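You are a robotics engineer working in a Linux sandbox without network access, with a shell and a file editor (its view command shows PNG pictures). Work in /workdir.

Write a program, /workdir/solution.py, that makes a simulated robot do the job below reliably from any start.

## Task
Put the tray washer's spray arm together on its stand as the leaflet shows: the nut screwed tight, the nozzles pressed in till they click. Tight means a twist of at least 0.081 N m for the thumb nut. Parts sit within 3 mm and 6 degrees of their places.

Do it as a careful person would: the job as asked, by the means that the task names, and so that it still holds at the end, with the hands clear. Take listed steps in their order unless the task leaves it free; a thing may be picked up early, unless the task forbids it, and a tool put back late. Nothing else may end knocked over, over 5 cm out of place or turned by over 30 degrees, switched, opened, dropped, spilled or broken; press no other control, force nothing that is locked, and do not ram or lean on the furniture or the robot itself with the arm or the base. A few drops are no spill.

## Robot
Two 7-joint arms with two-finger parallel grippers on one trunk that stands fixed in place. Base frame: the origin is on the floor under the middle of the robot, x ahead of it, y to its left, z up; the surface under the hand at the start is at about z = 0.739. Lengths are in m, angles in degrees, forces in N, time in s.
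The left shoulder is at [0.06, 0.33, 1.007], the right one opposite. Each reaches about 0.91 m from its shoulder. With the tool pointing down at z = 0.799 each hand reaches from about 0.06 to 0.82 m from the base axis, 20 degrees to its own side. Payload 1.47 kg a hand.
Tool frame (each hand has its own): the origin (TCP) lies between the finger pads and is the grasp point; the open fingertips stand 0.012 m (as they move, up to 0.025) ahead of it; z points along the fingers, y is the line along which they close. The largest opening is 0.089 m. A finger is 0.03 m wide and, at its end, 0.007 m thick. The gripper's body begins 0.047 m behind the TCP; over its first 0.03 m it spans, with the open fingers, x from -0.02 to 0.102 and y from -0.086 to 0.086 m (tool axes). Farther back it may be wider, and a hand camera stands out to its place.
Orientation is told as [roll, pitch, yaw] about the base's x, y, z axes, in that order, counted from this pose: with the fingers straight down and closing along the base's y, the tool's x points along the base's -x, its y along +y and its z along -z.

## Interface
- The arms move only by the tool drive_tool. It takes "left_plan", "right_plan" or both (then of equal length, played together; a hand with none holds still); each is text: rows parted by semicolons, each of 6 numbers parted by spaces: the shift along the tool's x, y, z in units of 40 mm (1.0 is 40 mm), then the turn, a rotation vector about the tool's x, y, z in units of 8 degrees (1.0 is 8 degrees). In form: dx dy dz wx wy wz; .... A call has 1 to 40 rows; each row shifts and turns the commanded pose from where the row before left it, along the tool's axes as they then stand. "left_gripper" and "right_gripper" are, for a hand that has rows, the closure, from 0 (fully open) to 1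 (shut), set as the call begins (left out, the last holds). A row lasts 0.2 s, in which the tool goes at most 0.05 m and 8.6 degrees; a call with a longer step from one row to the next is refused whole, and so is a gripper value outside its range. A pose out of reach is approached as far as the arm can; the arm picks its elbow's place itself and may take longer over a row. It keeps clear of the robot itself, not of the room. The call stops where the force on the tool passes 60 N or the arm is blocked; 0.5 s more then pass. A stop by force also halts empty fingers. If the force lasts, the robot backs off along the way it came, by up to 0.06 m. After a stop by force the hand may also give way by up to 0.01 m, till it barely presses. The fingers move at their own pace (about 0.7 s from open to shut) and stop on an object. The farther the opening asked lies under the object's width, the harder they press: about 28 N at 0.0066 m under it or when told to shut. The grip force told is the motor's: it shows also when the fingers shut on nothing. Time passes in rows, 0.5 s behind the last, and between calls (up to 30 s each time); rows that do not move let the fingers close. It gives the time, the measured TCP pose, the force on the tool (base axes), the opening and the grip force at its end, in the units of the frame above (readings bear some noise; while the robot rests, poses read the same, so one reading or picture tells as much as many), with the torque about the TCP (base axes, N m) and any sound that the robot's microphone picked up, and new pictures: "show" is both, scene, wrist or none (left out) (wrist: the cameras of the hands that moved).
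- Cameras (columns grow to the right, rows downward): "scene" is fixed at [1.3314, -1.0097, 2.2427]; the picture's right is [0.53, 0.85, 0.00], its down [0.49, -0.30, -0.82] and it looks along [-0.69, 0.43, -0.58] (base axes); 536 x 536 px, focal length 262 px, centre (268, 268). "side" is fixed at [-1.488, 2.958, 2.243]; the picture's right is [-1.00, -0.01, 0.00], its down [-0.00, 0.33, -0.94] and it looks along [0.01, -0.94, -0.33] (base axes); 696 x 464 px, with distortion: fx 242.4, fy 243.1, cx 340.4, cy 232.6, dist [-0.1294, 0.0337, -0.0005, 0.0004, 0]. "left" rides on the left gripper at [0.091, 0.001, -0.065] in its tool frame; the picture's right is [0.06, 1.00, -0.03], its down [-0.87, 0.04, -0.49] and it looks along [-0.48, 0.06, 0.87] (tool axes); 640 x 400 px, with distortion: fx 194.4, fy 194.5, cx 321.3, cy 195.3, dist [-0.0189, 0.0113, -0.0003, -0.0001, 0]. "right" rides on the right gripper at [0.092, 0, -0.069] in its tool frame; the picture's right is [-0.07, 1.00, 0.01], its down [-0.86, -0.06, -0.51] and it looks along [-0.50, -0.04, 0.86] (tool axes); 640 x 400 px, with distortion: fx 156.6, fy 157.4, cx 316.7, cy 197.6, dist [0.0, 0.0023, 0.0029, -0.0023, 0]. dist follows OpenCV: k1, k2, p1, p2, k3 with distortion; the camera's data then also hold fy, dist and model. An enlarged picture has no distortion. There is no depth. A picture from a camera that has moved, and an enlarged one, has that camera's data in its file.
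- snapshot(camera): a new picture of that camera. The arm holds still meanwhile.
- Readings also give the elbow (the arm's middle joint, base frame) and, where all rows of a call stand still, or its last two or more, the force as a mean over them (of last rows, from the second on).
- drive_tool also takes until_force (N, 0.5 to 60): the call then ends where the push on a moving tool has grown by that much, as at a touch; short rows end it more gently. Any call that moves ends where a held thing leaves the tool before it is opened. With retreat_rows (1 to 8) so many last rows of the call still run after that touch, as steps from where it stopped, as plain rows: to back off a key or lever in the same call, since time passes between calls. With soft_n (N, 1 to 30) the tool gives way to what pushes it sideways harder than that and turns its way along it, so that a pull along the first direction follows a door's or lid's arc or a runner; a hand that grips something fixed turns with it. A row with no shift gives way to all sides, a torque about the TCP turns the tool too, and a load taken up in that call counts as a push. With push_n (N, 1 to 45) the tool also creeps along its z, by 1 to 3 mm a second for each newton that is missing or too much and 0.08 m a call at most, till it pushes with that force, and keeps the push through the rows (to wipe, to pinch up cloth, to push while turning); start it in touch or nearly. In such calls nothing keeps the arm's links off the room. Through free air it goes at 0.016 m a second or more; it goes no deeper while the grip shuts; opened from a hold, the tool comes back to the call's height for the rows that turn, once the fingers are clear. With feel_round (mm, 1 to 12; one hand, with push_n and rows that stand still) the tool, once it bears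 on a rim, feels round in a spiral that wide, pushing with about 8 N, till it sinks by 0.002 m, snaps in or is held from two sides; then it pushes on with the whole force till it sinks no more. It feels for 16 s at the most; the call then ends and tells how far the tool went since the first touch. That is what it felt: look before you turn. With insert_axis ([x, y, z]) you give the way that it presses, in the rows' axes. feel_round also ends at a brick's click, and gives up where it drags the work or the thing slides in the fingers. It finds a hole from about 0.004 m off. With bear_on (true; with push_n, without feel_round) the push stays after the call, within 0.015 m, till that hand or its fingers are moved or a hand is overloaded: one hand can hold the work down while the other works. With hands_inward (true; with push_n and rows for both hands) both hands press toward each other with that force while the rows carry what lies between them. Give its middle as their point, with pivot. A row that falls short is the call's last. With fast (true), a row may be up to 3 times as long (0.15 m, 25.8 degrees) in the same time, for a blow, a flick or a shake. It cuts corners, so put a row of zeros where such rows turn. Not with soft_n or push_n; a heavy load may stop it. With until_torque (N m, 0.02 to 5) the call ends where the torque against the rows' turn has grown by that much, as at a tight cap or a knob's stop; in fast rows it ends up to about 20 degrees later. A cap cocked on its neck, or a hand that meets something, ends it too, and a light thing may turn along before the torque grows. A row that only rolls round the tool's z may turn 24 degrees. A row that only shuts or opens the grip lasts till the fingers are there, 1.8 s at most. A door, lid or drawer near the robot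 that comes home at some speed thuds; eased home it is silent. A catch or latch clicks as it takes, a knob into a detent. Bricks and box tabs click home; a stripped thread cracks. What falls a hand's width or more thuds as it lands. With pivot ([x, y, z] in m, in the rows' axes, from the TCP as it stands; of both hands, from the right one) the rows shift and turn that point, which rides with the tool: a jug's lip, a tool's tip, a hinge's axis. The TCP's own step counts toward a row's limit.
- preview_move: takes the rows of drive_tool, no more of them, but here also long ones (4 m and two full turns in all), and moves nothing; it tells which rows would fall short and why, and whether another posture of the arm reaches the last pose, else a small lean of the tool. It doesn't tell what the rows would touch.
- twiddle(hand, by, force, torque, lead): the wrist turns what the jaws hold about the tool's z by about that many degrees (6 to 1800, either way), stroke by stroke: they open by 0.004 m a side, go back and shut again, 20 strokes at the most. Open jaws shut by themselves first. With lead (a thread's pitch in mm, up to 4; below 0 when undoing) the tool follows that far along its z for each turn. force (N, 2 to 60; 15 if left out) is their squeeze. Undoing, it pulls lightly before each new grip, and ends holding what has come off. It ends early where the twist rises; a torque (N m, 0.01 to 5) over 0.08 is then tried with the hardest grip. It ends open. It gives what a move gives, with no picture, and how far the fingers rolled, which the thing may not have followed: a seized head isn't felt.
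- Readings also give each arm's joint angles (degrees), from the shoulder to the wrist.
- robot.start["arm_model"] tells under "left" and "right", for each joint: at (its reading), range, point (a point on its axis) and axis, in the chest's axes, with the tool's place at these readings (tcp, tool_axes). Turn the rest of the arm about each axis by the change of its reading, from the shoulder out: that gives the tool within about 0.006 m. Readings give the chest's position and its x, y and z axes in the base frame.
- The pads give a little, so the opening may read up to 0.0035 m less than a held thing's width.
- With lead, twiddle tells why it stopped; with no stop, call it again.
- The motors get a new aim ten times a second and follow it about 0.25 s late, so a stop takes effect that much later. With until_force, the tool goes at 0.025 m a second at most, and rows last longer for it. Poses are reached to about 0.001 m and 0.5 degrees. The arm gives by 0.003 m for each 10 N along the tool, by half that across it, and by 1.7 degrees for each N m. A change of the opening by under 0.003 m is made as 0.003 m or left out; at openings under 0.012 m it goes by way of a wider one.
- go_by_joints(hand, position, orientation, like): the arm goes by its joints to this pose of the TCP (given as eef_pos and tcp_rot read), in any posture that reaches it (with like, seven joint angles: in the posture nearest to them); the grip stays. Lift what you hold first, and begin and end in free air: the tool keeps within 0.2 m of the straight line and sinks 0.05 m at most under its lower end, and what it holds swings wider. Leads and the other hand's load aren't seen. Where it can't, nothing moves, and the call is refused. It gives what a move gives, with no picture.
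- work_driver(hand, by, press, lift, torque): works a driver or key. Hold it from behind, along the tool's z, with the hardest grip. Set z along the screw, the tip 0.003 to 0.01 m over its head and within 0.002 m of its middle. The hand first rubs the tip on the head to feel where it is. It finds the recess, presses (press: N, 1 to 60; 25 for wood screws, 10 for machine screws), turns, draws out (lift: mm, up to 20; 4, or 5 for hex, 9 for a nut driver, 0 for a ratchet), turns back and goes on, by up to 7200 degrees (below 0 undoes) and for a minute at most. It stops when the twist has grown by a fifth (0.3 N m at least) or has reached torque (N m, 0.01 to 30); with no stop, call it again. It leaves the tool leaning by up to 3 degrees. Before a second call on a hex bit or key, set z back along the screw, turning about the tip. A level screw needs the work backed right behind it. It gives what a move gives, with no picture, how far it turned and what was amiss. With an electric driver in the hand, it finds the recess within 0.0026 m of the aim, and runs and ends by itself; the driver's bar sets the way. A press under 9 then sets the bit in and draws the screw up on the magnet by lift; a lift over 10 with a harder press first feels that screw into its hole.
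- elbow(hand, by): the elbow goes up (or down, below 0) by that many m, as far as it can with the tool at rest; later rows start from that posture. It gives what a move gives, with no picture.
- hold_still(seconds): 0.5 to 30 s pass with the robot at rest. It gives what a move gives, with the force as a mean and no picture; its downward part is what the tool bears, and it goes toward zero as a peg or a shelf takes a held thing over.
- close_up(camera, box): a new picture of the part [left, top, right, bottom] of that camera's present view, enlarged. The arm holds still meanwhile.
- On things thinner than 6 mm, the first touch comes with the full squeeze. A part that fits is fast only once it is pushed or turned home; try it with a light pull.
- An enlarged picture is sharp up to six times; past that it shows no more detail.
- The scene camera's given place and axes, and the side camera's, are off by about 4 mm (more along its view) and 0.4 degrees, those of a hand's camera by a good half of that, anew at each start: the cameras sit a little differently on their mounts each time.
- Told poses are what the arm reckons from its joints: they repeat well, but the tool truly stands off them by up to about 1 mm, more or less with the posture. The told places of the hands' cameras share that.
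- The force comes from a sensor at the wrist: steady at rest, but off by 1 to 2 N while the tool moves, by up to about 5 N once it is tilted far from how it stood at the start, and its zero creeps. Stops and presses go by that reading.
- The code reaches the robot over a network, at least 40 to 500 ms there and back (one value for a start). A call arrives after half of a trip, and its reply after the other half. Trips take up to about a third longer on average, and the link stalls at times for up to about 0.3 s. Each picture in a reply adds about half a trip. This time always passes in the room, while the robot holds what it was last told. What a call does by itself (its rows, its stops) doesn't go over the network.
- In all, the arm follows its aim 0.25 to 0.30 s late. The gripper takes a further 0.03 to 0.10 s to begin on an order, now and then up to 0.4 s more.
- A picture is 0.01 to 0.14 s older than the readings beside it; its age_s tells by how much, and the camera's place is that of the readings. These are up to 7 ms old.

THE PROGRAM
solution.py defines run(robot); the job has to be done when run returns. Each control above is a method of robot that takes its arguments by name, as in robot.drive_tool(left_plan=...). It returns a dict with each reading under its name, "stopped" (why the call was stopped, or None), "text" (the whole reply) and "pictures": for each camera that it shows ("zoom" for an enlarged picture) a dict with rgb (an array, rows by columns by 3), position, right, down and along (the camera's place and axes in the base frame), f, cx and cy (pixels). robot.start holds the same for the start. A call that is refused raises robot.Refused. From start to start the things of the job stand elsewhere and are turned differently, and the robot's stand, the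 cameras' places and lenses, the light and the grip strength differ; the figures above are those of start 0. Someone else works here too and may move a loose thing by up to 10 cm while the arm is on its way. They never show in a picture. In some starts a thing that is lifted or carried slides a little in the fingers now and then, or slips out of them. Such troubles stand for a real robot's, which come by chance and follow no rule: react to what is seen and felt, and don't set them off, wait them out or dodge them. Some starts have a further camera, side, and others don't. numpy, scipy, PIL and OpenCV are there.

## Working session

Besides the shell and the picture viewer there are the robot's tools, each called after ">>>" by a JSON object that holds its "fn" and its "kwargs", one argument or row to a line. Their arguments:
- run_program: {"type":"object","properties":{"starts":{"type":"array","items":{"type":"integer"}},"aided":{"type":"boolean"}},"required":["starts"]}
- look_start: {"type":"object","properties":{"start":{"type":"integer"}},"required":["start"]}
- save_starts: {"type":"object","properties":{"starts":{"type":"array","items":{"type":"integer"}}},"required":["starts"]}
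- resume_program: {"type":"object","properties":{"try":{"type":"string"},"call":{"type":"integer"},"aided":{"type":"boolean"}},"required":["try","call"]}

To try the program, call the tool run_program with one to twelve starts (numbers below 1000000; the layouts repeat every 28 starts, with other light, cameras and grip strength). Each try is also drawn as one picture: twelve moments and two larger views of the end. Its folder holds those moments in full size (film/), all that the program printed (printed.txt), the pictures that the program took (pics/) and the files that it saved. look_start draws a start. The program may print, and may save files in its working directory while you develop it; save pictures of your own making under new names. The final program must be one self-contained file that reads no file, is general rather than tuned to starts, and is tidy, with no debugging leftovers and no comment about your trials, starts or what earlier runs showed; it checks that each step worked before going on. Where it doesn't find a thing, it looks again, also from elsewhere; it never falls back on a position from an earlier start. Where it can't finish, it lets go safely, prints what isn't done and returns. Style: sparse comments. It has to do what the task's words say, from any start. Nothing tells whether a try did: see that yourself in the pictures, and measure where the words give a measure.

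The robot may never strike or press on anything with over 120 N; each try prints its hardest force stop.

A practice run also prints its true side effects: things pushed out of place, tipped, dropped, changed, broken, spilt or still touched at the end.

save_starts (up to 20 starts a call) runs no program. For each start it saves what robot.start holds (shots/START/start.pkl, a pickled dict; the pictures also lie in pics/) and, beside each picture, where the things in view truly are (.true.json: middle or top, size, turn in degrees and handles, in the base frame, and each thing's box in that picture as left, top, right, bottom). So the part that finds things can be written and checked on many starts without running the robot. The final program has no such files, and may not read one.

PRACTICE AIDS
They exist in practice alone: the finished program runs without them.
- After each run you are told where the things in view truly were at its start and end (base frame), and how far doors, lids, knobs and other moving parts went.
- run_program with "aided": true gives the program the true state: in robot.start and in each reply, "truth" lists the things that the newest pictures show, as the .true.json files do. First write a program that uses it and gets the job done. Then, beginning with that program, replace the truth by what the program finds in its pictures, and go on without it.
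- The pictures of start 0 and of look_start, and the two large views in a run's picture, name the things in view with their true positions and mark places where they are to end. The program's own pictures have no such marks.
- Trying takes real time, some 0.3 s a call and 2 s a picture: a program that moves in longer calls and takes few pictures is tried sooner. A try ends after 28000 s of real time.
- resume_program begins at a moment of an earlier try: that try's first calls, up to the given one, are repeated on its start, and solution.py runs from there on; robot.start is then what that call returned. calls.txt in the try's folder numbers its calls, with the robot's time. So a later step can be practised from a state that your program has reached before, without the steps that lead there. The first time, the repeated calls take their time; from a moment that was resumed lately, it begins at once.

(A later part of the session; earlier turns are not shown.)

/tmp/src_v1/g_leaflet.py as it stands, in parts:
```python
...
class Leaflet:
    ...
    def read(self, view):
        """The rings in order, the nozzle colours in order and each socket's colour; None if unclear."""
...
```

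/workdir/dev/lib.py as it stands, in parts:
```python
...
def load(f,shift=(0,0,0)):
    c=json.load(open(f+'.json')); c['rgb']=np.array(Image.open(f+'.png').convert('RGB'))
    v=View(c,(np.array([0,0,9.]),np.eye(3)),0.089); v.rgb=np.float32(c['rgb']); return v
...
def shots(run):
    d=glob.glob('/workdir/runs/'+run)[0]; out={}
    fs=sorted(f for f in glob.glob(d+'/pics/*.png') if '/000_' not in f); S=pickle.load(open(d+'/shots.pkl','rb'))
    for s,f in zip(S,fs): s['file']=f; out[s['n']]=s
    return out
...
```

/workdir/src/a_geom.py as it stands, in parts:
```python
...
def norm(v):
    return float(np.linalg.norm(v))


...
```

```bash
cd /workdir && cat > dev/pr.sh <<'E'
#!/bin/sh
# pr.sh RUN k : the k-th press of a run, compact
awk -v k=$2 '/> press_in/{n++} n==k && /> press_in|= aim_at|> press |^  #|!!/' /workdir/runs/$1/log.txt | awk '/> press /{p=1} /> press_in|= aim_at/{print} p&&/drive/{print}' | sed -e 's/ t[0-9]* drive [lr] *//' -e 's/stopped in row.*//' | cut -c1-150
E
chmod +x dev/pr.sh; for k in 1 5; do dev/pr.sh 023_start39 $k; done; dev/pr.sh 023_start34 3
```

```text
> press_in blue -47.7 False
  = aim_at_socket <blue [599.6 -90.8 822.1] y66.6 t0.0> 
  #144p[600 -89.4 862.6] r[0 -0 -114] F[0.1 0.5 0.1] w17.1 
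  #145until_force=5 p[600.2 -90.3 853.7] r[0 -0 -114] F[0.1 0.7 1.3] w17.1 
  #146p[599.5 -89.7 853.2] r[0 -0 -114] F[0.4 -0.6 2.4] w17.1 
  #147p[599.7 -90 852.8] r[0 -0 -113] F[-0.5 0.5 5.1] w17.1 
  #148p[599.7 -90.2 852.4] r[0 -0 -113] F[-1.1 0.5 5.8] w17.1 
  #149p[600 -90.5 852.2] r[0 0 -114] F[-1.1 -0.4 6.8] w17.1 
  #150p[600.2 -90.4 852] r[0 -0 -113] F[-0.3 -0.1 7.8] w17.1 
  #151p[600.3 -90.6 851.7] r[0 -0 -113] F[0.3 -0.1 9] w17.1 
  #152p[600.3 -90.7 851.3] r[0 -0 -114] F[-0.2 0.4 10.8] w17.1 
  #153p[599.8 -90.8 850.9] r[0 0 -113] F[0.4 0 12] w17.1 
  #154p[599.6 -90.4 850.7] r[0 -0 -113] F[1.4 0.2 12.9] w17.1 
  #155p[599.8 -90.5 850.6] r[-0 -0 -114] F[0 0.7 14] w17.1 
  #156p[599.5 -90.5 850.5] r[0 -0 -114] F[0.4 0.7 15.1] w17.1 
  #157p[599.7 -90.4 849.8] r[0 -0 -114] F[0 1.2 17.3] w17.1 
  #158p[600 -90.3 849.6] r[-0 -0 -114] F[0.2 0.3 18.1] w17.1 
  #159p[599.7 -90.3 847.3] r[0 -0 -113] F[0.1 0.2 16.7] w17.1 
  #160p[600 -90.5 846.7] r[0 0 -113] F[-0.6 0.7 18.5] w17.1 heard: snap
  #161p[599.6 -90.2 846.7] r[0 0 -114] F[1.7 -0.4 16] w17.1 
  #162p[599.5 -90 846.5] r[-0 -1 -113] F[1.5 -0.4 13.5] w17.1 
  #163p[598.8 -90.2 846.5] r[-0 0 -114] F[2 -0.5 11.7] w17.1 
  #164p[598.7 -89.9 846.6] r[-0 -0 -114] F[0.6 -0.3 9] w17.1 
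  #165p[598.7 -90.2 846.6] r[-0 0 -113] F[-1.1 0.9 8.5] w17.1 
  #166p[599 -90.2 846.7] r[-0 -0 -113] F[0 0.3 6.2] w17.1 
  #167p[599 -90.2 846.8] r[-0 -0 -114] F[-0.9 0.2 4.2] w17.1 
  #168p[599.1 -89.7 847.1] r[-0 -0 -114] F[0.2 0.5 1.7] w17.1 
> press_in red -143 False
  = aim_at_socket <red [562.2 -175.5 821.4] y66.1 t0.0> 
  #332p[562.4 -175.1 864.5] r[-0 -12 -99] F[0.4 -0.2 0.7] w17.1 
  #333until_force=5 p[563 -175 849.3] r[-0 -12 -99] F[0.4 0.7 1.9] w17.1 
  #334p[562.2 -174.6 848.6] r[-0 -12 -99] F[0.5 0 3.3] w17.1 
  #335p[562.8 -174.6 848.1] r[-0 -12 -99] F[0.4 0.6 4.6] w17.1 
  #336p[562.6 -174.8 847.8] r[-0 -12 -100] F[0.4 -0.3 5.8] w17.1 
  #337p[562.9 -175.1 847.6] r[-0 -12 -99] F[0.4 -0.2 7.1] w17.1 
  #338p[562.9 -175.1 847.5] r[-0 -12 -99] F[0.5 0.1 8] w17.1 
  #339p[562.7 -175 847.2] r[0 -12 -99] F[0.8 0.2 8.9] w17.1 
  #340p[562.7 -174.9 846.9] r[-1 -12 -99] F[0.7 0.5 9.9] w17.1 
  #341p[563.1 -174.9 846.6] r[-0 -12 -99] F[0.6 0.8 11.5] w17.1 
  #342p[562.7 -174.6 846.3] r[0 -12 -99] F[0.8 0 12.4] w17.1 
  #343p[563.1 -175.2 845.7] r[-1 -12 -99] F[0.1 -0.9 12.7] w17.1 
  #344p[563.1 -175.2 845.2] r[-0 -12 -99] F[0.6 0 14.4] w17.1 
  #345p[562.6 -174.5 844.9] r[0 -12 -99] F[0.6 0.3 14.5] w17.1 
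  #346p[562.7 -174.9 844.5] r[-0 -12 -99] F[0.9 0.9 16.8] w17.1 
  #347p[562.9 -174.7 844.1] r[-0 -12 -99] F[0.7 -0.1 17.2] w17.1 
  #348p[562.8 -174.6 843.6] r[-0 -12 -99] F[0.5 0.1 18.4] w17.1 
  #349p[562.8 -174.6 843.3] r[-0 -12 -99] F[0.4 0.3 19.4] w17.1 
  #350p[562.7 -174.6 840.8] r[-0 -12 -99] F[0.6 -0.9 18.1] w17.1 heard: snap
  #351p[561.5 -174.1 840.4] r[-0 -12 -99] F[0.7 -1.2 16.4] w17.1 
  #352p[561.7 -174.3 840.6] r[-1 -12 -99] F[0.1 -0.4 14.8] w17.1 
  #353p[562.5 -174.6 840.8] r[-0 -12 -99] F[-0.3 -0.6 12.9] w17.1 
  #354p[562.8 -174.6 841.1] r[0 -12 -99] F[-0.4 -1.1 12.1] w17.1 
  #355p[561.7 -174.5 841.2] r[-0 -12 -99] F[0.2 -1.5 9.8] w17.1 
  #356p[561.9 -174.5 841.5] r[-0 -12 -99] F[-0.4 -1 8.2] w17.1 
  #357p[562 -174.3 842] r[-1 -12 -99] F[-0.1 -1.7 5.7] w17.1 
  #358p[562.6 -174.5 842.1] r[-1 -12 -99] F[-0.6 -0.7 5.2] w17.1 
  #359p[562.2 -174.4 842.6] r[-0 -12 -100] F[-0.7 -1 3.4] w17.1 
> press_in blue -95.4 False
  = aim_at_socket <blue [605.3 -159.5 820.5] y110.3 t0.0> 
  #272p[604.9 -159.5 860.8] r[-0 0 -70] F[-0.1 -0.6 0.1] w18.0 
  #273until_force=5 p[604.8 -159.8 849.6] r[-0 0 -70] F[0.5 -0.8 1.8] w18.0 
  #274p[605.1 -159.5 849.3] r[-0 0 -70] F[0.4 -1.7 3.6] w18.0 
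  #275p[605.2 -159.6 849.3] r[-0 0 -70] F[0.3 -1 4.7] w18.0 
  #276p[605.4 -159.4 849.1] r[-0 0 -70] F[0.3 -2.1 6.1] w18.0 
  #277p[605.8 -159.8 848.2] r[-0 1 -70] F[0.3 -0.9 7.9] w18.0 
  #278p[605.9 -159.6 847.9] r[-0 0 -70] F[-0.1 -1 9.1] w18.0 
  #279p[605.5 -159.7 847.8] r[-0 0 -70] F[0.5 -0.5 10] w18.0 
  #280p[605 -159.9 847] r[-0 0 -70] F[-0.1 -1 11.4] w18.0 
  #281p[605.3 -159.4 846.8] r[-0 -0 -70] F[0 -0.9 12.4] w18.0 
  #282p[605.3 -160 845.1] r[-0 0 -70] F[0.6 -1.1 13] w18.0 
  #283p[605.4 -160.2 845] r[-0 1 -70] F[0 -1 13.8] w18.0 
  #284p[605.6 -159.9 844.7] r[0 0 -70] F[0.1 -1.8 16.7] w18.0 
  #285p[605.5 -160.1 844.7] r[0 0 -70] F[0.1 -0.9 17.9] w18.0 
  #286p[605.6 -160 844.5] r[-0 0 -70] F[0.4 -0.6 18.6] w18.0 
  #287p[605.9 -160.1 844.2] r[-0 1 -70] F[-0.2 -1.2 20.9] w18.0 
  #288p[605.8 -159.9 843.8] r[-0 0 -70] F[-0.1 -0.5 22.5] w18.0 
  #289p[605 -160.2 843.6] r[-0 0 -70] F[1.1 -1.3 23.9] w18.0 
  #290p[605.5 -160 843.3] r[-1 0 -69] F[0 -0.7 24.9] w18.0 
  #291p[605.1 -160 843.1] r[-0 0 -70] F[0.2 -1.5 26.6] w18.0 
  #292p[605.4 -159.6 842.5] r[0 0 -70] F[0 -1.7 29] w18.0 
  #293p[605.2 -159.8 839.8] r[-0 1 -70] F[0.9 -0.5 26.6] w18.0 
  #294p[605.2 -159.5 839] r[-0 0 -69] F[0 -0.5 27.7] w18.0 
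  #295p[604.7 -159.7 838.2] r[-0 0 -70] F[0.5 -1.3 28.1] w18.0 
  #296p[605 -159.8 836.2] r[-0 0 -70] F[0.3 -1.1 27.3] w18.0 
  #297p[605 -159.5 835.7] r[0 1 -70] F[0.8 -1.5 28.8] w17.6 
  #298p[605.2 -159.3 835.7] r[-0 1 -70] F[-0.2 -2.2 30.5] w17.6 
  #299p[605.1 -159.3 835.6] r[-0 1 -70] F[-0.1 -2.4 33.3] w17.6 
  #300p[605 -159.3 835.6] r[-0 0 -70] F[-1.2 -2.7 35] w17.6 
  #301p[605.4 -159.1 835.5] r[-0 0 -70] F[-2.5 -3.4 37.9] w17.6 
  #302p[605.1 -159.2 835.4] r[-0 0 -70] F[-2 -3.4 39.4] w17.6 
  #303p[605.4 -159.1 835.3] r[-0 0 -70] F[-2.9 -3.1 42] w17.6 
  #304p[604.8 -159.3 835.5] r[-0 0 -70] F[-0.5 -2.9 38.8] w17.6 
  #305p[605 -159.2 835.6] r[-0 0 -70] F[0.2 -2.6 35.6] w17.6 
  #306p[604.7 -159.3 835.7] r[-0 0 -70] F[1.3 -1.7 32.6] w17.6 
  #307p[604.2 -159.6 835.9] r[-0 0 -70] F[2.7 -1 29.6] w17.6 
  #308p[604.3 -159.5 836.1] r[-1 0 -70] F[2.8 -0.4 26.6] w17.6 
  #309p[603.8 -159.7 836.1] r[-0 0 -70] F[2.3 -0.9 24.1] w17.6 
  #310p[603.8 -159.7 836.2] r[-1 0 -70] F[1 -1.8 22.7] w17.6 
  #311p[603.7 -160 836.1] r[-0 0 -70] F[-0.2 -2 21.9] w17.6 
  #312p[604.4 -159.7 836.3] r[-1 0 -70] F[-0.4 -2.5 19.3] w17.6 
  #313p[604.3 -159.7 836.5] r[-1 0 -70] F[0.3 -0.9 16.6] w17.6 
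  #314p[603.9 -159.8 836.6] r[-0 0 -70] F[-0.4 -1.3 14.3] w17.6 
  #315p[604.9 -159.7 837] r[-1 1 -70] F[-0.5 -1.9 12.4] w17.6 
```

```bash
cd /workdir && cat > dev/pz.py <<'E'
import re,sys
for run in sys.argv[1:]:
    t=open(f'/workdir/runs/{run}/log.txt').read()
    for blk in t.split('> press_in')[1:]:
        head=blk.split('\n')[0]
        if '> press ' not in blk: continue
        b=blk.split('> press ')[1].split('= press')[0]
        out=[];fm=0
        for m in re.finditer(r'#(\d+).* p\[\S+ \S+ (\S+)\] r\[(.*?)\] F\[\S+ \S+ (\S+)\] w(\S+)(.*)',b):
            f=float(m[4])
            if f<fm-6: break
            fm=max(f,fm)
            if not out: z0=float(m[2]); head+=f' #{m[1]} z{z0} r[{m[3]}] w{m[5]}'
            out.append(f"{z0-float(m[2]):.1f}:{f:.0f}"+('*' if 'snap' in m[6] else ''))
            if 'snap' in m[6]: break
        print(run,head,' '.join(out[1:]))
E
python3 dev/pz.py 023_start34 023_start39; grep -n "check_grip" -A3 runs/023_start34/log.txt | grep -A2 "#\(27[0-9]\|31[5-9]\|32[0-9]\)" | cut -c1-160
```

```text
023_start34  blue -47.7 False #175 z860.4 r[0 -0 110] w18.0 8.0:1 8.0:3 8.2:4 8.4:4 8.9:7 9.4:8 9.8:9 11.6:8 11.6:10 11.7:12 12.0:13 12.0:14 12.2:15 12.5:18 12.7:18 12.8:19 12.9:21 13.2:23 13.4:24 13.6:25 13.8:27 18.3:22*
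023_start34  blue 47.7 False #230 z859.0 r[0 -0 110] w18.4 9.1:-0 9.5:1 10.0:3 10.2:5 10.7:6 11.0:8 11.3:9 11.7:11 11.8:12 12.1:13 12.7:15 13.0:17 15.0:15 15.3:17 16.7:17*
023_start34  blue -95.4 False #272 z860.8 r[-0 0 -70] w18.0 11.2:2 11.5:4 11.5:5 11.7:6 12.6:8 12.9:9 13.0:10 13.8:11 14.0:12 15.7:13 15.8:14 16.1:17 16.1:18 16.3:19 16.6:21 17.0:22 17.2:24 17.5:25 17.7:27 18.3:29 21.0:27 21.8:28 22.6:28 24.6:27 25.1:29 25.1:30 25.2:33 25.2:35 25.3:38 25.4:39 25.5:42 25.3:39
023_start34  blue -95.4 True #326 z853.9 r[-0 3 108] w17.6 10.7:2 11.0:3 11.8:5 12.0:6 12.4:7 12.6:9 13.3:11 13.9:12 14.0:13 15.5:13 15.5:15 15.7:17 15.8:18 16.5:20 17.0:21 17.1:23 17.2:24 17.4:27 17.5:28 17.5:30 17.6:33 17.8:35 17.9:37 18.0:39 18.0:41 18.1:43 18.1:44 18.2:47 18.3:48 18.2:45
023_start34  blue -95.4 True #380 z852.5 r[0 3 149] w17.6 9.6:2 10.0:4 10.4:5 10.8:6 10.9:8 11.8:9 12.2:10 12.6:12 12.7:13 14.2:14 14.4:16 14.7:16 15.1:18 15.3:21 15.4:23 15.5:23 15.6:26 15.6:28 15.7:30 15.8:31 16.0:33 16.1:35 16.1:36 16.2:39 16.5:40 16.6:43 16.6:44 16.7:46 16.8:49 16.7:46
023_start34  blue -95.4 True #432 z854.1 r[-0 3 -110] w17.6 11.0:2 11.4:3 11.5:5 11.9:6 12.6:7 13.1:8 13.7:9 14.0:11 14.3:12 16.0:13 16.3:14 16.7:16 16.9:17 17.1:19 17.2:20 17.6:22 18.1:24 18.4:25 18.7:26 19.1:29 19.2:31 19.2:32 19.3:33 19.2:36 19.3:38 19.4:40 19.4:41 19.5:42 19.6:45 19.6:47 19.7:49 19.6:46
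023_start34  blue -95.4 True #484 z852.4 r[0 3 67] w17.6 10.0:2 10.5:4 10.8:5 11.5:7 11.8:8 12.0:10 12.5:10 12.9:12 14.5:12 15.4:14 15.5:15 15.6:18 15.8:19 15.8:20 15.8:23 15.9:24 15.9:26 16.0:28 16.2:29 16.3:33 16.4:34 16.4:35 16.6:37 16.5:39 16.6:40 16.7:43 16.7:44 16.7:46 16.7:48 16.7:45
023_start34  blue -95.4 True #534 z853.4 r[0 3 108] w17.6 11.2:2 11.4:4 11.7:5 12.3:7 12.8:8 12.9:9 13.6:11 14.0:13 15.6:12 15.7:14 16.1:16 16.2:17 16.4:18 16.6:21 16.7:22 16.7:24 16.8:25 16.8:27 17.3:30 17.3:30 17.5:34 17.6:35 17.7:36 17.8:39 17.7:41 17.7:42 17.7:43 17.8:45 18.0:48 17.9:50 18.0:46 17.8:44
023_start39  blue -47.7 False #144 z862.6 r[0 -0 -114] w17.1 8.9:1 9.4:2 9.8:5 10.2:6 10.4:7 10.6:8 10.9:9 11.3:11 11.7:12 11.9:13 12.0:14 12.1:15 12.8:17 13.0:18 15.3:17 15.9:18*
023_start39  blue 47.7 False #189 z862.5 r[0 0 -114] w17.1 9.0:2 9.2:3 9.4:5 9.8:6 10.0:7 10.2:7 10.7:10 11.1:11 11.5:12 11.7:14 12.2:14 12.5:16 12.6:17 12.8:18 13.2:20 16.4:17*
023_start39  blue -95.4 False #235 z862.1 r[-0 0 -128] w17.5 11.2:1 11.6:3 12.0:4 12.3:5 13.0:6 14.1:7 14.2:8 14.4:8 15.0:11 15.3:12 15.5:13 15.8:14 16.2:15 16.6:17 16.8:18 17.1:19 19.2:18 19.8:19 20.7:20*
023_start39  blue 95.4 False #286 z861.2 r[0 -0 -113] w17.5 11.4:2 11.6:2 12.1:5 12.3:6 13.2:7 13.4:8 13.7:9 14.1:10 14.4:11 14.8:13 15.3:14 15.4:15 15.8:16 16.1:17 18.0:16 19.8:18*
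023_start39  red -143 False #332 z864.5 r[-0 -12 -99] w17.1 15.2:2 15.9:3 16.4:5 16.7:6 16.9:7 17.0:8 17.3:9 17.6:10 17.9:12 18.2:12 18.8:13 19.3:14 19.6:14 20.0:17 20.4:17 20.9:18 21.2:19 23.7:18*
023_start39  red 143 False #380 z862.5 r[-0 0 -112] w17.5 15.7:2 15.6:2 16.6:4 16.8:5 17.2:7 17.5:8 17.9:9 18.3:10 18.7:11 19.1:13 19.5:13 19.8:14 20.7:16 20.8:17 21.0:18 22.7:18 24.5:18*
491-   #270 close_up r
492-   fit <blue [607.7 -160.9 850.3] y110.3 t0.2 err[-0.3 0.1 0.3] tt0> q0.70 
493-   fit <blue [607.6 -160.7 850.5] y110.3 t0.3 err[-0.4 0.3 0.5] tt0> q0.70 
--
558-   #319 close_up r
559-   fit <blue [574.3 -69.8 907.2] y119.7 t0.5 err[0.3 0.2 -0.8] tt3> q0.48 
560-   fit <blue [574.1 -69.3 907.9] y119.7 t3.1 err[0.1 0.7 -0.1] tt3> q0.67 
--
569-   #323 close_up r
570-   fit <blue [602.8 -160.2 849.7] y-72.2 t0.2 err[-0.2 -0.2 -0.3] tt0> q0.58 
571-   fit <blue [602.8 -160.2 849.7] y-72.2 t0.5 err[-0.2 -0.2 -0.3] tt0> q0.57 
```

```bash
cd /workdir && cp solution.py /tmp/sol_keep.py && grep -n "#27[2-3]\|#175\|#230" runs/023_start34/log.txt | cut -c1-120 && cat > solution.py <<'E'
import numpy as np
from scipy.spatial.transform import Rotation
np.set_printoptions(precision=1,suppress=True)
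def run(robot):
    S=dict(robot.start); h='right'
    def P(): return np.array(S[h+'_eef_pos'])
    def mv(d,step=.003,quiet=False,**k):
        R=Rotation.from_euler('xyz',S[h+'_tcp_rot'],degrees=True).as_matrix()@np.diag([-1,1,-1.])
        n=int(max(1,np.ceil(np.linalg.norm(d)/step))); r=np.array(d)@R/.04/n
        o=robot.drive_tool(**{h+'_plan':';'.join(['%f %f %f 0 0 0'%tuple(r)]*n)},**k); S.update(o)
        print('t%.0f'%S['time_s'],P()*1e3,S[h+'_tcp_rot'],S[h+'_contact_force'],[l[:100] for l in o['text'].split('\n') if not l.startswith(('left','right','chest','time','truth'))]); return o
    def tr():
        o=robot.close_up(camera=h,box=[220,150,420,275])
        for t in o['truth']:
            if t['name'] in('spray arm','spindle stand') or 'nozzle' in t['name'] and np.linalg.norm(np.array(t['centre'])-P())<.07: print({k:v for k,v in t.items() if k!='box'})
    print(S[h+'_ft_torque'],S[h+'_finger_force']); tr()
E
```

```text
348:  #175 t395 drive l  p[587.1 -117.8 860.4] r[0 -0 110] F[-0.2 0.3 -0.6] w18.0 
429:  #230 t456 drive l  p[554 -25 859] r[0 -0 110] F[-0.1 0.6 -0.7] w18.4 
497:  #272 t507 drive r  p[604.9 -159.5 860.8] r[-0 0 -70] F[-0.1 -0.6 0.1] w18.0 
498:  #273 t509 drive r until_force=5 p[604.8 -159.8 849.6] r[-0 0 -70] F[0.5 -0.8 1.8] w18.0 stopped in row 7: the forc
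```

>>> {"fn": "resume_program", "kwargs": {
  "try": "023_start34",
  "call": 291,
  "aided": true
}}

```text
start 34: the program ran to its end; ended at 531 s after 1 calls; force stops 0; side effects: wj nozzle3 is still touched; picture: runs/024_start34/film.png
truly, at the start (base frame, m): spindle stand middle [0.572, -0.069, 0.792], turned 88.0 degrees; yellow bearing ring middle [0.609, -0.175, 0.748], turned -24.0 degrees; black bearing ring middle [0.501, -0.302, 0.748], turned 75.0 degrees; spray arm middle [0.874, -0.127, 0.753], turned 103.0 degrees; red nozzle middle [0.609, 0.128, 0.763], turned 88.0 degrees; blue nozzle middle [0.665, 0.177, 0.763], turned 137.0 degrees; blue nozzle middle [0.662, 0.076, 0.763], turned 37.0 degrees; blue nozzle middle [0.607, 0.078, 0.763], turned 133.0 degrees; blue nozzle middle [0.663, 0.126, 0.763], turned -50.0 degrees; red nozzle middle [0.611, 0.179, 0.763], turned -137.0 degrees; thumb nut middle [0.503, 0.205, 0.75], turned 99.0 degrees; leaflet middle [0.386, -0.068, 0.872], turned 100.0 degrees; descaling basin middle [0.369, 0.421, 0.784], turned 131.0 degrees; nozzle holder middle [0.636, 0.127, 0.751], turned 88.0 degrees
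truly, at the end (base frame, m): spindle stand middle [0.571, -0.07, 0.792], turned 87.0 degrees; yellow bearing ring middle [0.571, -0.069, 0.792], turned -10.0 degrees; black bearing ring middle [0.572, -0.07, 0.822], turned 118.0 degrees; spray arm middle [0.572, -0.07, 0.808], turned 110.0 degrees; red nozzle middle [0.609, 0.128, 0.763], turned 88.0 degrees; blue nozzle middle [0.589, -0.116, 0.816], turned 157.0 degrees; blue nozzle middle [0.556, -0.025, 0.824], turned 57.0 degrees; blue nozzle middle [0.605, -0.161, 0.817], turned -176.0 degrees; blue nozzle middle [0.663, 0.126, 0.763], turned -50.0 degrees; red nozzle middle [0.611, 0.179, 0.763], turned -137.0 degrees; thumb nut middle [0.571, -0.07, 0.836], turned 145.0 degrees; leaflet middle [0.386, -0.068, 0.872], turned 100.0 degrees; nozzle holder middle [0.636, 0.127, 0.751], turned 88.0 degrees; descaling basin middle [0.369, 0.421, 0.784], turned 131.0 degrees
[0.01, -0.03, 0.0] 27.8
{'name': 'spindle stand', 'centre': [0.571, -0.07, 0.792], 'size': [0.175, 0.175, 0.099], 'yaw': 87.0, 'tilt': 0, 'foot_top_z': [0.743, 0.842]}
{'name': 'spray arm', 'centre': [0.572, -0.07, 0.808], 'size': [0.35, 0.036, 0.02], 'yaw': 110.0, 'tilt': 4, 'foot_top_z': [0.785, 0.831]}
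{'name': 'blue nozzle', 'centre': [0.589, -0.116, 0.816], 'size': [0.018, 0.018, 0.027], 'yaw': 157.0, 'tilt': 4, 'foot_top_z': [0.802, 0.831]}
{'name': 'blue nozzle', 'centre': [0.605, -0.161, 0.817], 'size': [0.018, 0.018, 0.027], 'yaw': -176.0, 'tilt': 0, 'foot_top_z': [0.804, 0.831]}
```

```bash
cd /workdir && cat > dev/p1.py <<'E'
import numpy as np
from scipy.spatial.transform import Rotation
np.set_printoptions(precision=1,suppress=True)
UP=np.array([0,0,1.])
def run(robot):
    S=dict(robot.start); h='right'
    def P(): return np.array(S[h+'_eef_pos'])
    def F(): return np.array(S[h+'_contact_force'])
    def RR(): return Rotation.from_euler('xyz',S[h+'_tcp_rot'],degrees=True).as_matrix()@np.diag([-1,1,-1.])
    def mv(d,Rg=None,step=.003,quiet=False,**k):
        R=RR(); w=np.zeros(3) if Rg is None else np.degrees(Rotation.from_matrix(R.T@Rg).as_rotvec())/8
        n=int(max(1,np.ceil(np.linalg.norm(d)/step))); r=np.r_[np.array(d)@R/.04,w]/n
        o=robot.drive_tool(**{h+'_plan':';'.join(['%f %f %f %f %f %f'%tuple(r)]*n)},**k); S.update(o)
        print('%.1f:%.0f%s'%(P()[2]*1e3,F()[2],'*' if o.get('heard') else ''),end=' '); return o
    def tr():
        o=robot.close_up(camera=h,box=[220,150,420,275]); print()
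        for t in o['truth']:
            if t['name'] in('spray arm',) or 'nozzle' in t['name'] and np.linalg.norm(np.array(t['centre'])-P())<.08: print(t['name'],t['centre'],t['tilt'])
    c=np.array([.6053,-.160,0]); R0=RR(); rad=(c-[.5715,-.0695,0]); rad/=np.linalg.norm(rad)
    def servo(dz,R=R0): return mv((c-P())*[1,1,0]+UP*dz,R)
    while F()[2]>2: servo(.003)
    mv([0,0,.002]); mv([0,0,0],right_gripper=.65); mv([0,0,.03]); tr()
    mv([0,0,0],right_gripper=1); servo(0); mv([0,0,-.03],until_force=4)
    for i in range(30):
        if servo(-.002).get('heard') or F()[2]>50: break
    tr()
    while F()[2]>2: servo(.003)
    mv([0,0,.02]); tr()
E
cp dev/p1.py solution.py
```

```text
(no output)
```

>>> {"fn": "resume_program", "kwargs": {
  "try": "023_start34",
  "call": 291,
  "aided": true
}}

```text
start 34: the program ran to its end; ended at 573 s after 43 calls; force stops 0; side effects: the hand isn't clear of wj nozzle3; picture: runs/025_start34/film.png
truly, at the start (base frame, m): spindle stand middle [0.572, -0.069, 0.792], turned 88.0 degrees; yellow bearing ring middle [0.609, -0.175, 0.748], turned -24.0 degrees; black bearing ring middle [0.501, -0.302, 0.748], turned 75.0 degrees; spray arm middle [0.874, -0.127, 0.753], turned 103.0 degrees; red nozzle middle [0.609, 0.128, 0.763], turned 88.0 degrees; blue nozzle middle [0.665, 0.177, 0.763], turned 137.0 degrees; blue nozzle middle [0.662, 0.076, 0.763], turned 37.0 degrees; blue nozzle middle [0.607, 0.078, 0.763], turned 133.0 degrees; blue nozzle middle [0.663, 0.126, 0.763], turned -50.0 degrees; red nozzle middle [0.611, 0.179, 0.763], turned -137.0 degrees; thumb nut middle [0.503, 0.205, 0.75], turned 99.0 degrees; leaflet middle [0.386, -0.068, 0.872], turned 100.0 degrees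; descaling basin middle [0.369, 0.421, 0.784], turned 131.0 degrees; nozzle holder middle [0.636, 0.127, 0.751], turned 88.0 degrees
truly, at the end (base frame, m): spindle stand middle [0.571, -0.07, 0.792], turned 87.0 degrees; black bearing ring middle [0.571, -0.069, 0.822], turned 117.0 degrees; spray arm middle [0.572, -0.069, 0.807], turned 110.0 degrees; red nozzle middle [0.609, 0.128, 0.763], turned 88.0 degrees; blue nozzle middle [0.588, -0.115, 0.819], turned 157.0 degrees; blue nozzle middle [0.555, -0.023, 0.82], turned 57.0 degrees; blue nozzle middle [0.604, -0.16, 0.819], turned -176.0 degrees; blue nozzle middle [0.663, 0.126, 0.763], turned -50.0 degrees; red nozzle middle [0.611, 0.179, 0.763], turned -137.0 degrees; thumb nut middle [0.571, -0.07, 0.836], turned 145.0 degrees; leaflet middle [0.386, -0.068, 0.872], turned 100.0 degrees; nozzle holder middle [0.636, 0.127, 0.751], turned 88.0 degrees; descaling basin middle [0.369, 0.421, 0.784], turned 131.0 degrees
843.2:24 843.2:20 843.3:17 843.7:13 844.0:10 844.2:7 844.8:3 846.0:1 848.4:1 848.3:0 879.0:0 
spray arm [0.572, -0.069, 0.807] 0
blue nozzle [0.588, -0.115, 0.819] 0
blue nozzle [0.605, -0.16, 0.824] 1
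878.8:0 878.6:0 858.0:2 857.6:3 857.0:6 856.8:8 856.7:10 856.5:12 856.4:14 856.2:17 855.9:19 855.9:21 855.7:23 855.0:25 854.6:27 854.4:30 854.1:32 853.8:33 849.7:32* 
spray arm [0.572, -0.07, 0.808] 4
blue nozzle [0.589, -0.116, 0.816] 4
blue nozzle [0.605, -0.161, 0.812] 2
849.8:28 850.2:25 850.4:22 850.6:18 851.0:14 851.1:12 851.7:7 852.0:5 852.9:2 872.8:-0 
spray arm [0.572, -0.069, 0.807] 0
blue nozzle [0.588, -0.115, 0.819] 0
blue nozzle [0.604, -0.16, 0.819] 2
```

```bash
cd /workdir
awk '/> thread green False/{p=1} p' runs/023_start44/log.txt | sed -n '22,110p' | cut -c1-260
```

```text
   fit <green [768.3 237.8 796.9] y-15.3 t0.2 err[-1.7 0.8 -2.1] tt0> q0.46 
  #103 t140 go_by l  p[768.7 237.3 910.2] r[0 10 165] F[-0.1 0 -0.8] w28.0 
  #104 t142 go_by l  p[739.6 30.8 912.3] r[0 10 150] F[-0.2 0.3 -0.7] w28.0 
  #105 t144 go_by l  p[739.2 29 885.1] r[0 10 150] F[-0.1 0.4 -0.4] w28.0 
  > aim_at_spindle left <green [739.1 30.4 826.7] y0.0 t0.0>
   #106 close_up l
   fit <stand [740 29.8 784] y0.0 t0.0 err[0 -0.2 -2] tt0> q0.66 
  = aim_at_spindle <green [740 29.8 826.7] y0.0 t0.0> 
  > check_grip left
   #107 close_up l
   fit <green [738.8 29.8 860.7] y-29.8 t0.2 err[-1.2 0.8 -2.3] tt0> q0.50 
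   fit <green [738.7 29.8 860.6] y-29.8 t0.3 err[-1.3 0.8 -2.4] tt0> q0.48 
  #108 t145 drive l  p[741.2 29.6 869] r[0 10 150] F[-0.5 0.1 -0.8] w28.0 
  #109 t146 drive l  p[739.7 29 868.6] r[0 10 150] F[-0.6 0.5 -0.7] w28.0 
  #110 t147 drive l  p[741 28.7 869.7] r[0 10 150] F[-0.3 0.5 -0.7] w28.0 
  #111 t148 drive l  p[739.7 29.3 868.3] r[0 10 150] F[-0.1 0.1 -0.5] w28.0 
 = present (3) 
 > lower left 0.861
  #112 t149 drive l until_force=7 p[739.8 29.6 861.9] r[0 10 150] F[-2.4 1.7 0.3] w28.0 stopped in row 5: the force on the tool changed by as much as was asked; the commanded pose now lies on the row's line, as far alo
  #113 t158 drive l feel_round=4 push_n=9 insert_axis=(3) p[731.8 23.9 856.4] r[-0 11 150] F[4.6 -2.3 6.3] w28.0 the left tool went since the first touch: [-0.0076, -0.0059, -0.0005]
 = lower True 
 #114 t160 drive l gripper=0.528 p[731.8 23.9 856.3] r[-0 11 150] F[-0.1 -0.2 -0.3] w42.4 
 #115 t161 drive l  p[729.4 26.1 895.9] r[-0 10 150] F[-0.5 0 -0.7] w42.4 
 > rise_over left <green [740 29.8 826.7] y0.0 t0.0>
  #116 close_up l
  fit <green [738.7 27.6 827.1] y0.0 t0.0 err[5.7 3.6 -7.9] tt0> q0.14 
 = rise_over inf 
!! thread Trouble('the green nut is not seen in its place')
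> back_off 
> thread green True
 > go_and_look [0.7391 0.0304 0.8329]
  #117 t163 go_by l  p[738.7 29.8 917.7] r[-0 30 -160] F[-0.7 1.2 -0.5] w42.4 
 = go_and_look left 
 > aim_at_spindle left <green [739.1 30.4 826.7] y0.0 t0.0>
  #118 close_up l
  fit <stand [732.7 23.9 784.7] y0.0 t0.0 err[-0.3 -0.1 -1.3] tt0> q0.73 
 = aim_at_spindle <green [732.7 23.9 827.3] y0.0 t0.0 err[-0.3 -0.1 -7.7] tt0> 
 > rise_over left <green [732.7 23.9 827.3] y0.0 t0.0 err[-0.3 -0.1 -7.7] tt0>
  #119 close_up l
  fit <green [732.7 24 834.1] y0.0 t0.0 err[-0.3 -0 -0.9] tt0> q0.51 
 = rise_over 0.00678 
> tighten False
 #120 t165 drive l gripper=0.573 p[738.8 30.2 918.7] r[-0 30 -160] F[-0.1 0.7 0] w38.4 
 #121 t167 go_by l  p[736.1 31.3 892.6] r[-0 8 156] F[-0.5 0.3 -0.6] w38.4 
 > aim_at_spindle left <green [739.1 30.4 826.7] y0.0 t0.0>
  #122 close_up l
  fit <stand [736.8 24.3 789.3] y0.0 t0.0 err[3.8 0.3 3.3] tt0> q0.41 
 = aim_at_spindle <green [736.8 24.3 832] y0.0 t0.0 err[3.8 0.3 -3] tt0> 
 > rise_over left <green [736.8 24.3 832] y0.0 t0.0 err[3.8 0.3 -3] tt0>
  #123 close_up l
  fit <green [736.1 22.6 840.5] y0.0 t0.0 err[3.1 -1.4 5.5] tt0> q0.31 
 = rise_over 0.00849 
 #124 t168 drive l  p[734.7 25.3 879.9] r[-0 8 156] F[-1.3 1 0.6] w38.4 
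 #125 t169 drive l  p[734.6 25.5 876.6] r[0 8 156] F[-0.5 0.3 -0.6] w38.4 
 #126 t170 drive l  p[734.5 25.5 878.3] r[-0 8 156] F[-0.4 0.7 0] w38.4 
 #127 t171 drive l  p[733.6 26 862.3] r[-0 8 156] F[-0.5 -0.3 -0.5] w38.4 
 #128 t172 drive l  p[734.2 24.3 860.7] r[-0 8 156] F[-0.4 0.4 -0.1] w38.4 
 #129 t172 drive l  p[734.6 25.6 861.1] r[-0 8 156] F[-0.4 0.6 -0.8] w38.4 
 #130 t201 twidd l by=1800 lead=1.25 torque=0.13 p[728.8 25.2 865.5] r[-1 8 154] F[-0.3 0.2 0.5] w0.0 fingers rolled: 222.0 | strokes: 3 | stopped: the grip shut on nothing
 #131 t204 twidd l by=1800 lead=1.25 torque=0.13 p[728.9 25.1 865.5] r[-1 8 154] F[-0.4 0.3 0.1] w0.0 fingers rolled: 0.0 | strokes: 0 | stopped: the jaws are shut, and hold nothing
 #132 t206 twidd l by=1800 lead=1.25 torque=0.13 p[728.9 25 865.5] r[-1 8 154] F[0 0.1 -0.1] w0.0 fingers rolled: 0.0 | strokes: 0 | stopped: the jaws are shut, and hold nothing
 #133 t208 twidd l by=1800 lead=1.25 torque=0.13 p[728.9 25 865.5] r[-1 8 154] F[-0.2 0.4 0] w0.0 fingers rolled: 0.0 | strokes: 0 | stopped: the jaws are shut, and hold nothing
 #134 t210 twidd l by=1800 lead=1.25 torque=0.13 p[728.9 25.1 865.5] r[-1 8 154] F[0 0.1 0] w0.0 fingers rolled: 0.0 | strokes: 0 | stopped: the jaws are shut, and hold nothing
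 #135 t211 drive l  p[728.8 25.3 909.5] r[-1 8 154] F[-0.3 0 -0.4] w0.0 
!! tighten Trouble('the nut is not screwed home')
> back_off 
> tighten True
 > find_bar 
  > go_and_look [0.7391 0.0304 0.8329]
   #136 t212 drive l gripper=0.494 p[728.7 24.9 910.7] r[-1 8 154] F[-0.3 0 -0.4] w44.4 
   #137 t214 go_by l  p[738.5 30 918] r[0 30 120] F[-0.9 0.3 -0.6] w44.4 
  = go_and_look left 
  > sight_bar left <bar [739.1 30.4 798.6] y120.0 t0.0 err[6.1 7.4 -1.4] tt0>
   #138 close_up l
   fit <bar [736.9 32.6 798.4] y119.8 t0.0 err[-5.1 9.6 -1.6] tt0> q0.30 
   fit <bar [738.9 30.7 796.4] y111.1 t0.0 err[-3.1 7.7 -3.6] tt0> q0.14 
   fit <bar [737.1 30 795.8] y128.4 t0.0 err[-4.9 7 -4.2] tt0> q0.14 
   fit <bar [738.1 29.3 801.1] y106.6 t0.0 err[-3.9 6.3 1.1] tt0> q0.13 
 !! find_bar Trouble('the bar is not seen on its stand')
> back_off 
> tighten True
 > find_bar 
  > go_and_look [0.7391 0.0304 0.8329]
   #139 t218 go_by l  p[738.9 30.1 918.1] r[-0 30 -160] F[-0.6 0.1 0.1] w44.4 
  = go_and_look left 
  > sight_bar left <bar [739.1 30.4 798.6] y120.0 t0.0 err[-2.9 7.4 -1.4] tt0>
   #140 close_up l
   fit <bar [737.7 30.5 801] y119.7 t0.0 err[-4.3 7.5 1] tt0> q0.32 
   fit <bar [738.4 29.2 798.7] y111.0 t0.0 err[-3.6 6.2 -1.3] tt0> q0.11 
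```

```bash
cd /workdir
cat > dev/st.py <<'E'
import pickle,sys,glob
name=sys.argv[1]
for run in sys.argv[2:]:
  for d in sorted(glob.glob('/workdir/runs/'+run)):
    last=None; out=[]
    for s in pickle.load(open(d+'/shots.pkl','rb')):
        for t in [t for k,v in s['truth'].items() if name in k for t in v][:1]:
            cur=(round(t['centre'][0]*1e3),round(t['centre'][1]*1e3),round(t['centre'][2]*1e3),int(t['yaw']))
            if cur!=last: out.append(f"#{s['n']}{cur}".replace(' ',''))
            last=cur
    print(d[14:],' '.join(out))
E
python3 dev/st.py stand '02[23]*' '018*'; grep -h twidd runs/023_start39/log.txt runs/023_start34/log.txt runs/022_start1/log.txt| cut -c1-220
```

```text
022_start1 #7(679,51,789,-88)
022_start34 #7(572,-69,792,88) #54(572,-68,792,88) #100(572,-69,792,88) #144(572,-68,792,88)
022_start39 #7(618,-47,795,91) #129(617,-48,795,86) #251(613,-57,795,90) #295(615,-51,795,88) #306(614,-51,795,88) #317(614,-51,795,86)
022_start44 #7(739,30,786,-93)
023_start34 #7(572,-69,792,88) #123(571,-70,792,87) #424(571,-69,792,87)
023_start39 #7(618,-47,795,91) #126(618,-48,795,85) #421(618,-47,795,78)
023_start44 #7(739,30,786,-93) #54(740,30,786,-93) #116(733,24,786,-93) #138(742,24,786,-94)
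018_start1 #7(679,51,789,-88)
018_start39 #7(618,-47,795,91) #122(618,-47,795,90) #149(619,-46,795,90)
 #123 t210 twidd r by=1800 lead=1.25 torque=0.13 p[617.2 -47.9 858.7] r[-0 -0 36] F[-0.1 -0.1 0.3] w41.0 fingers rolled: 1070.0 | strokes: 7
 #124 t277 twidd r by=1800 lead=1.25 torque=0.13 p[617.1 -47.9 856.1] r[1 0 -159] F[-0.2 0.2 0.2] w41.0 fingers rolled: 772.0 | strokes: 7 | stopped: the twist at the wrist rose to the torque asked for
 #419 t634 twidd l by=1800 lead=1.25 torque=0.13 p[618.7 -49.1 858.7] r[-0 -0 143] F[0.3 -0.4 0.2] w41.0 fingers rolled: 1.0 | strokes: 2 | stopped: the twist at the wrist rose to the torque asked for
 #152 t268 twidd l by=1800 lead=1.25 torque=0.13 p[570.3 -70.1 863.9] r[-1 0 -28] F[-0.1 0 -0.7] w44.0 fingers rolled: 1070.0 | strokes: 7
 #153 t329 twidd l by=1800 lead=1.25 torque=0.13 p[570.4 -71.3 862.5] r[-0 1 -29] F[0 0.2 -0.6] w44.0 fingers rolled: 900.0 | strokes: 6
 #154 t376 twidd l by=1800 lead=1.25 torque=0.13 p[569.8 -71.3 861.7] r[1 -0 64] F[-0.2 0.3 -0.6] w43.6 fingers rolled: 494.0 | strokes: 5 | stopped: the twist at the wrist rose to the torque asked for
 #129 t253 twidd l by=1800 lead=1.25 torque=0.13 p[679.2 51.6 861.6] r[1 -1 -15] F[0 -0.4 -0.1] w44.9 fingers rolled: 1070.0 | strokes: 7
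 #130 t316 twidd l by=1800 lead=1.25 torque=0.13 p[677.3 51.5 858.8] r[0 -0 -16] F[0.2 -0.3 0] w44.9 fingers rolled: 900.0 | strokes: 6
 #131 t351 twidd l by=1800 lead=1.25 torque=0.13 p[678.5 52.4 858.4] r[-1 -0 96] F[0.1 -0.3 0.1] w45.3 fingers rolled: 289.0 | strokes: 4 | stopped: the twist at the wrist rose to the torque asked for
 #314 t657 twidd l by=1800 lead=1.25 torque=0.13 p[679.2 51.3 856.3] r[-0 -0 147] F[0.6 -0.3 -0.2] w43.7 fingers rolled: 1.0 | strokes: 2 | stopped: the twist at the wrist rose to the torque asked for
```

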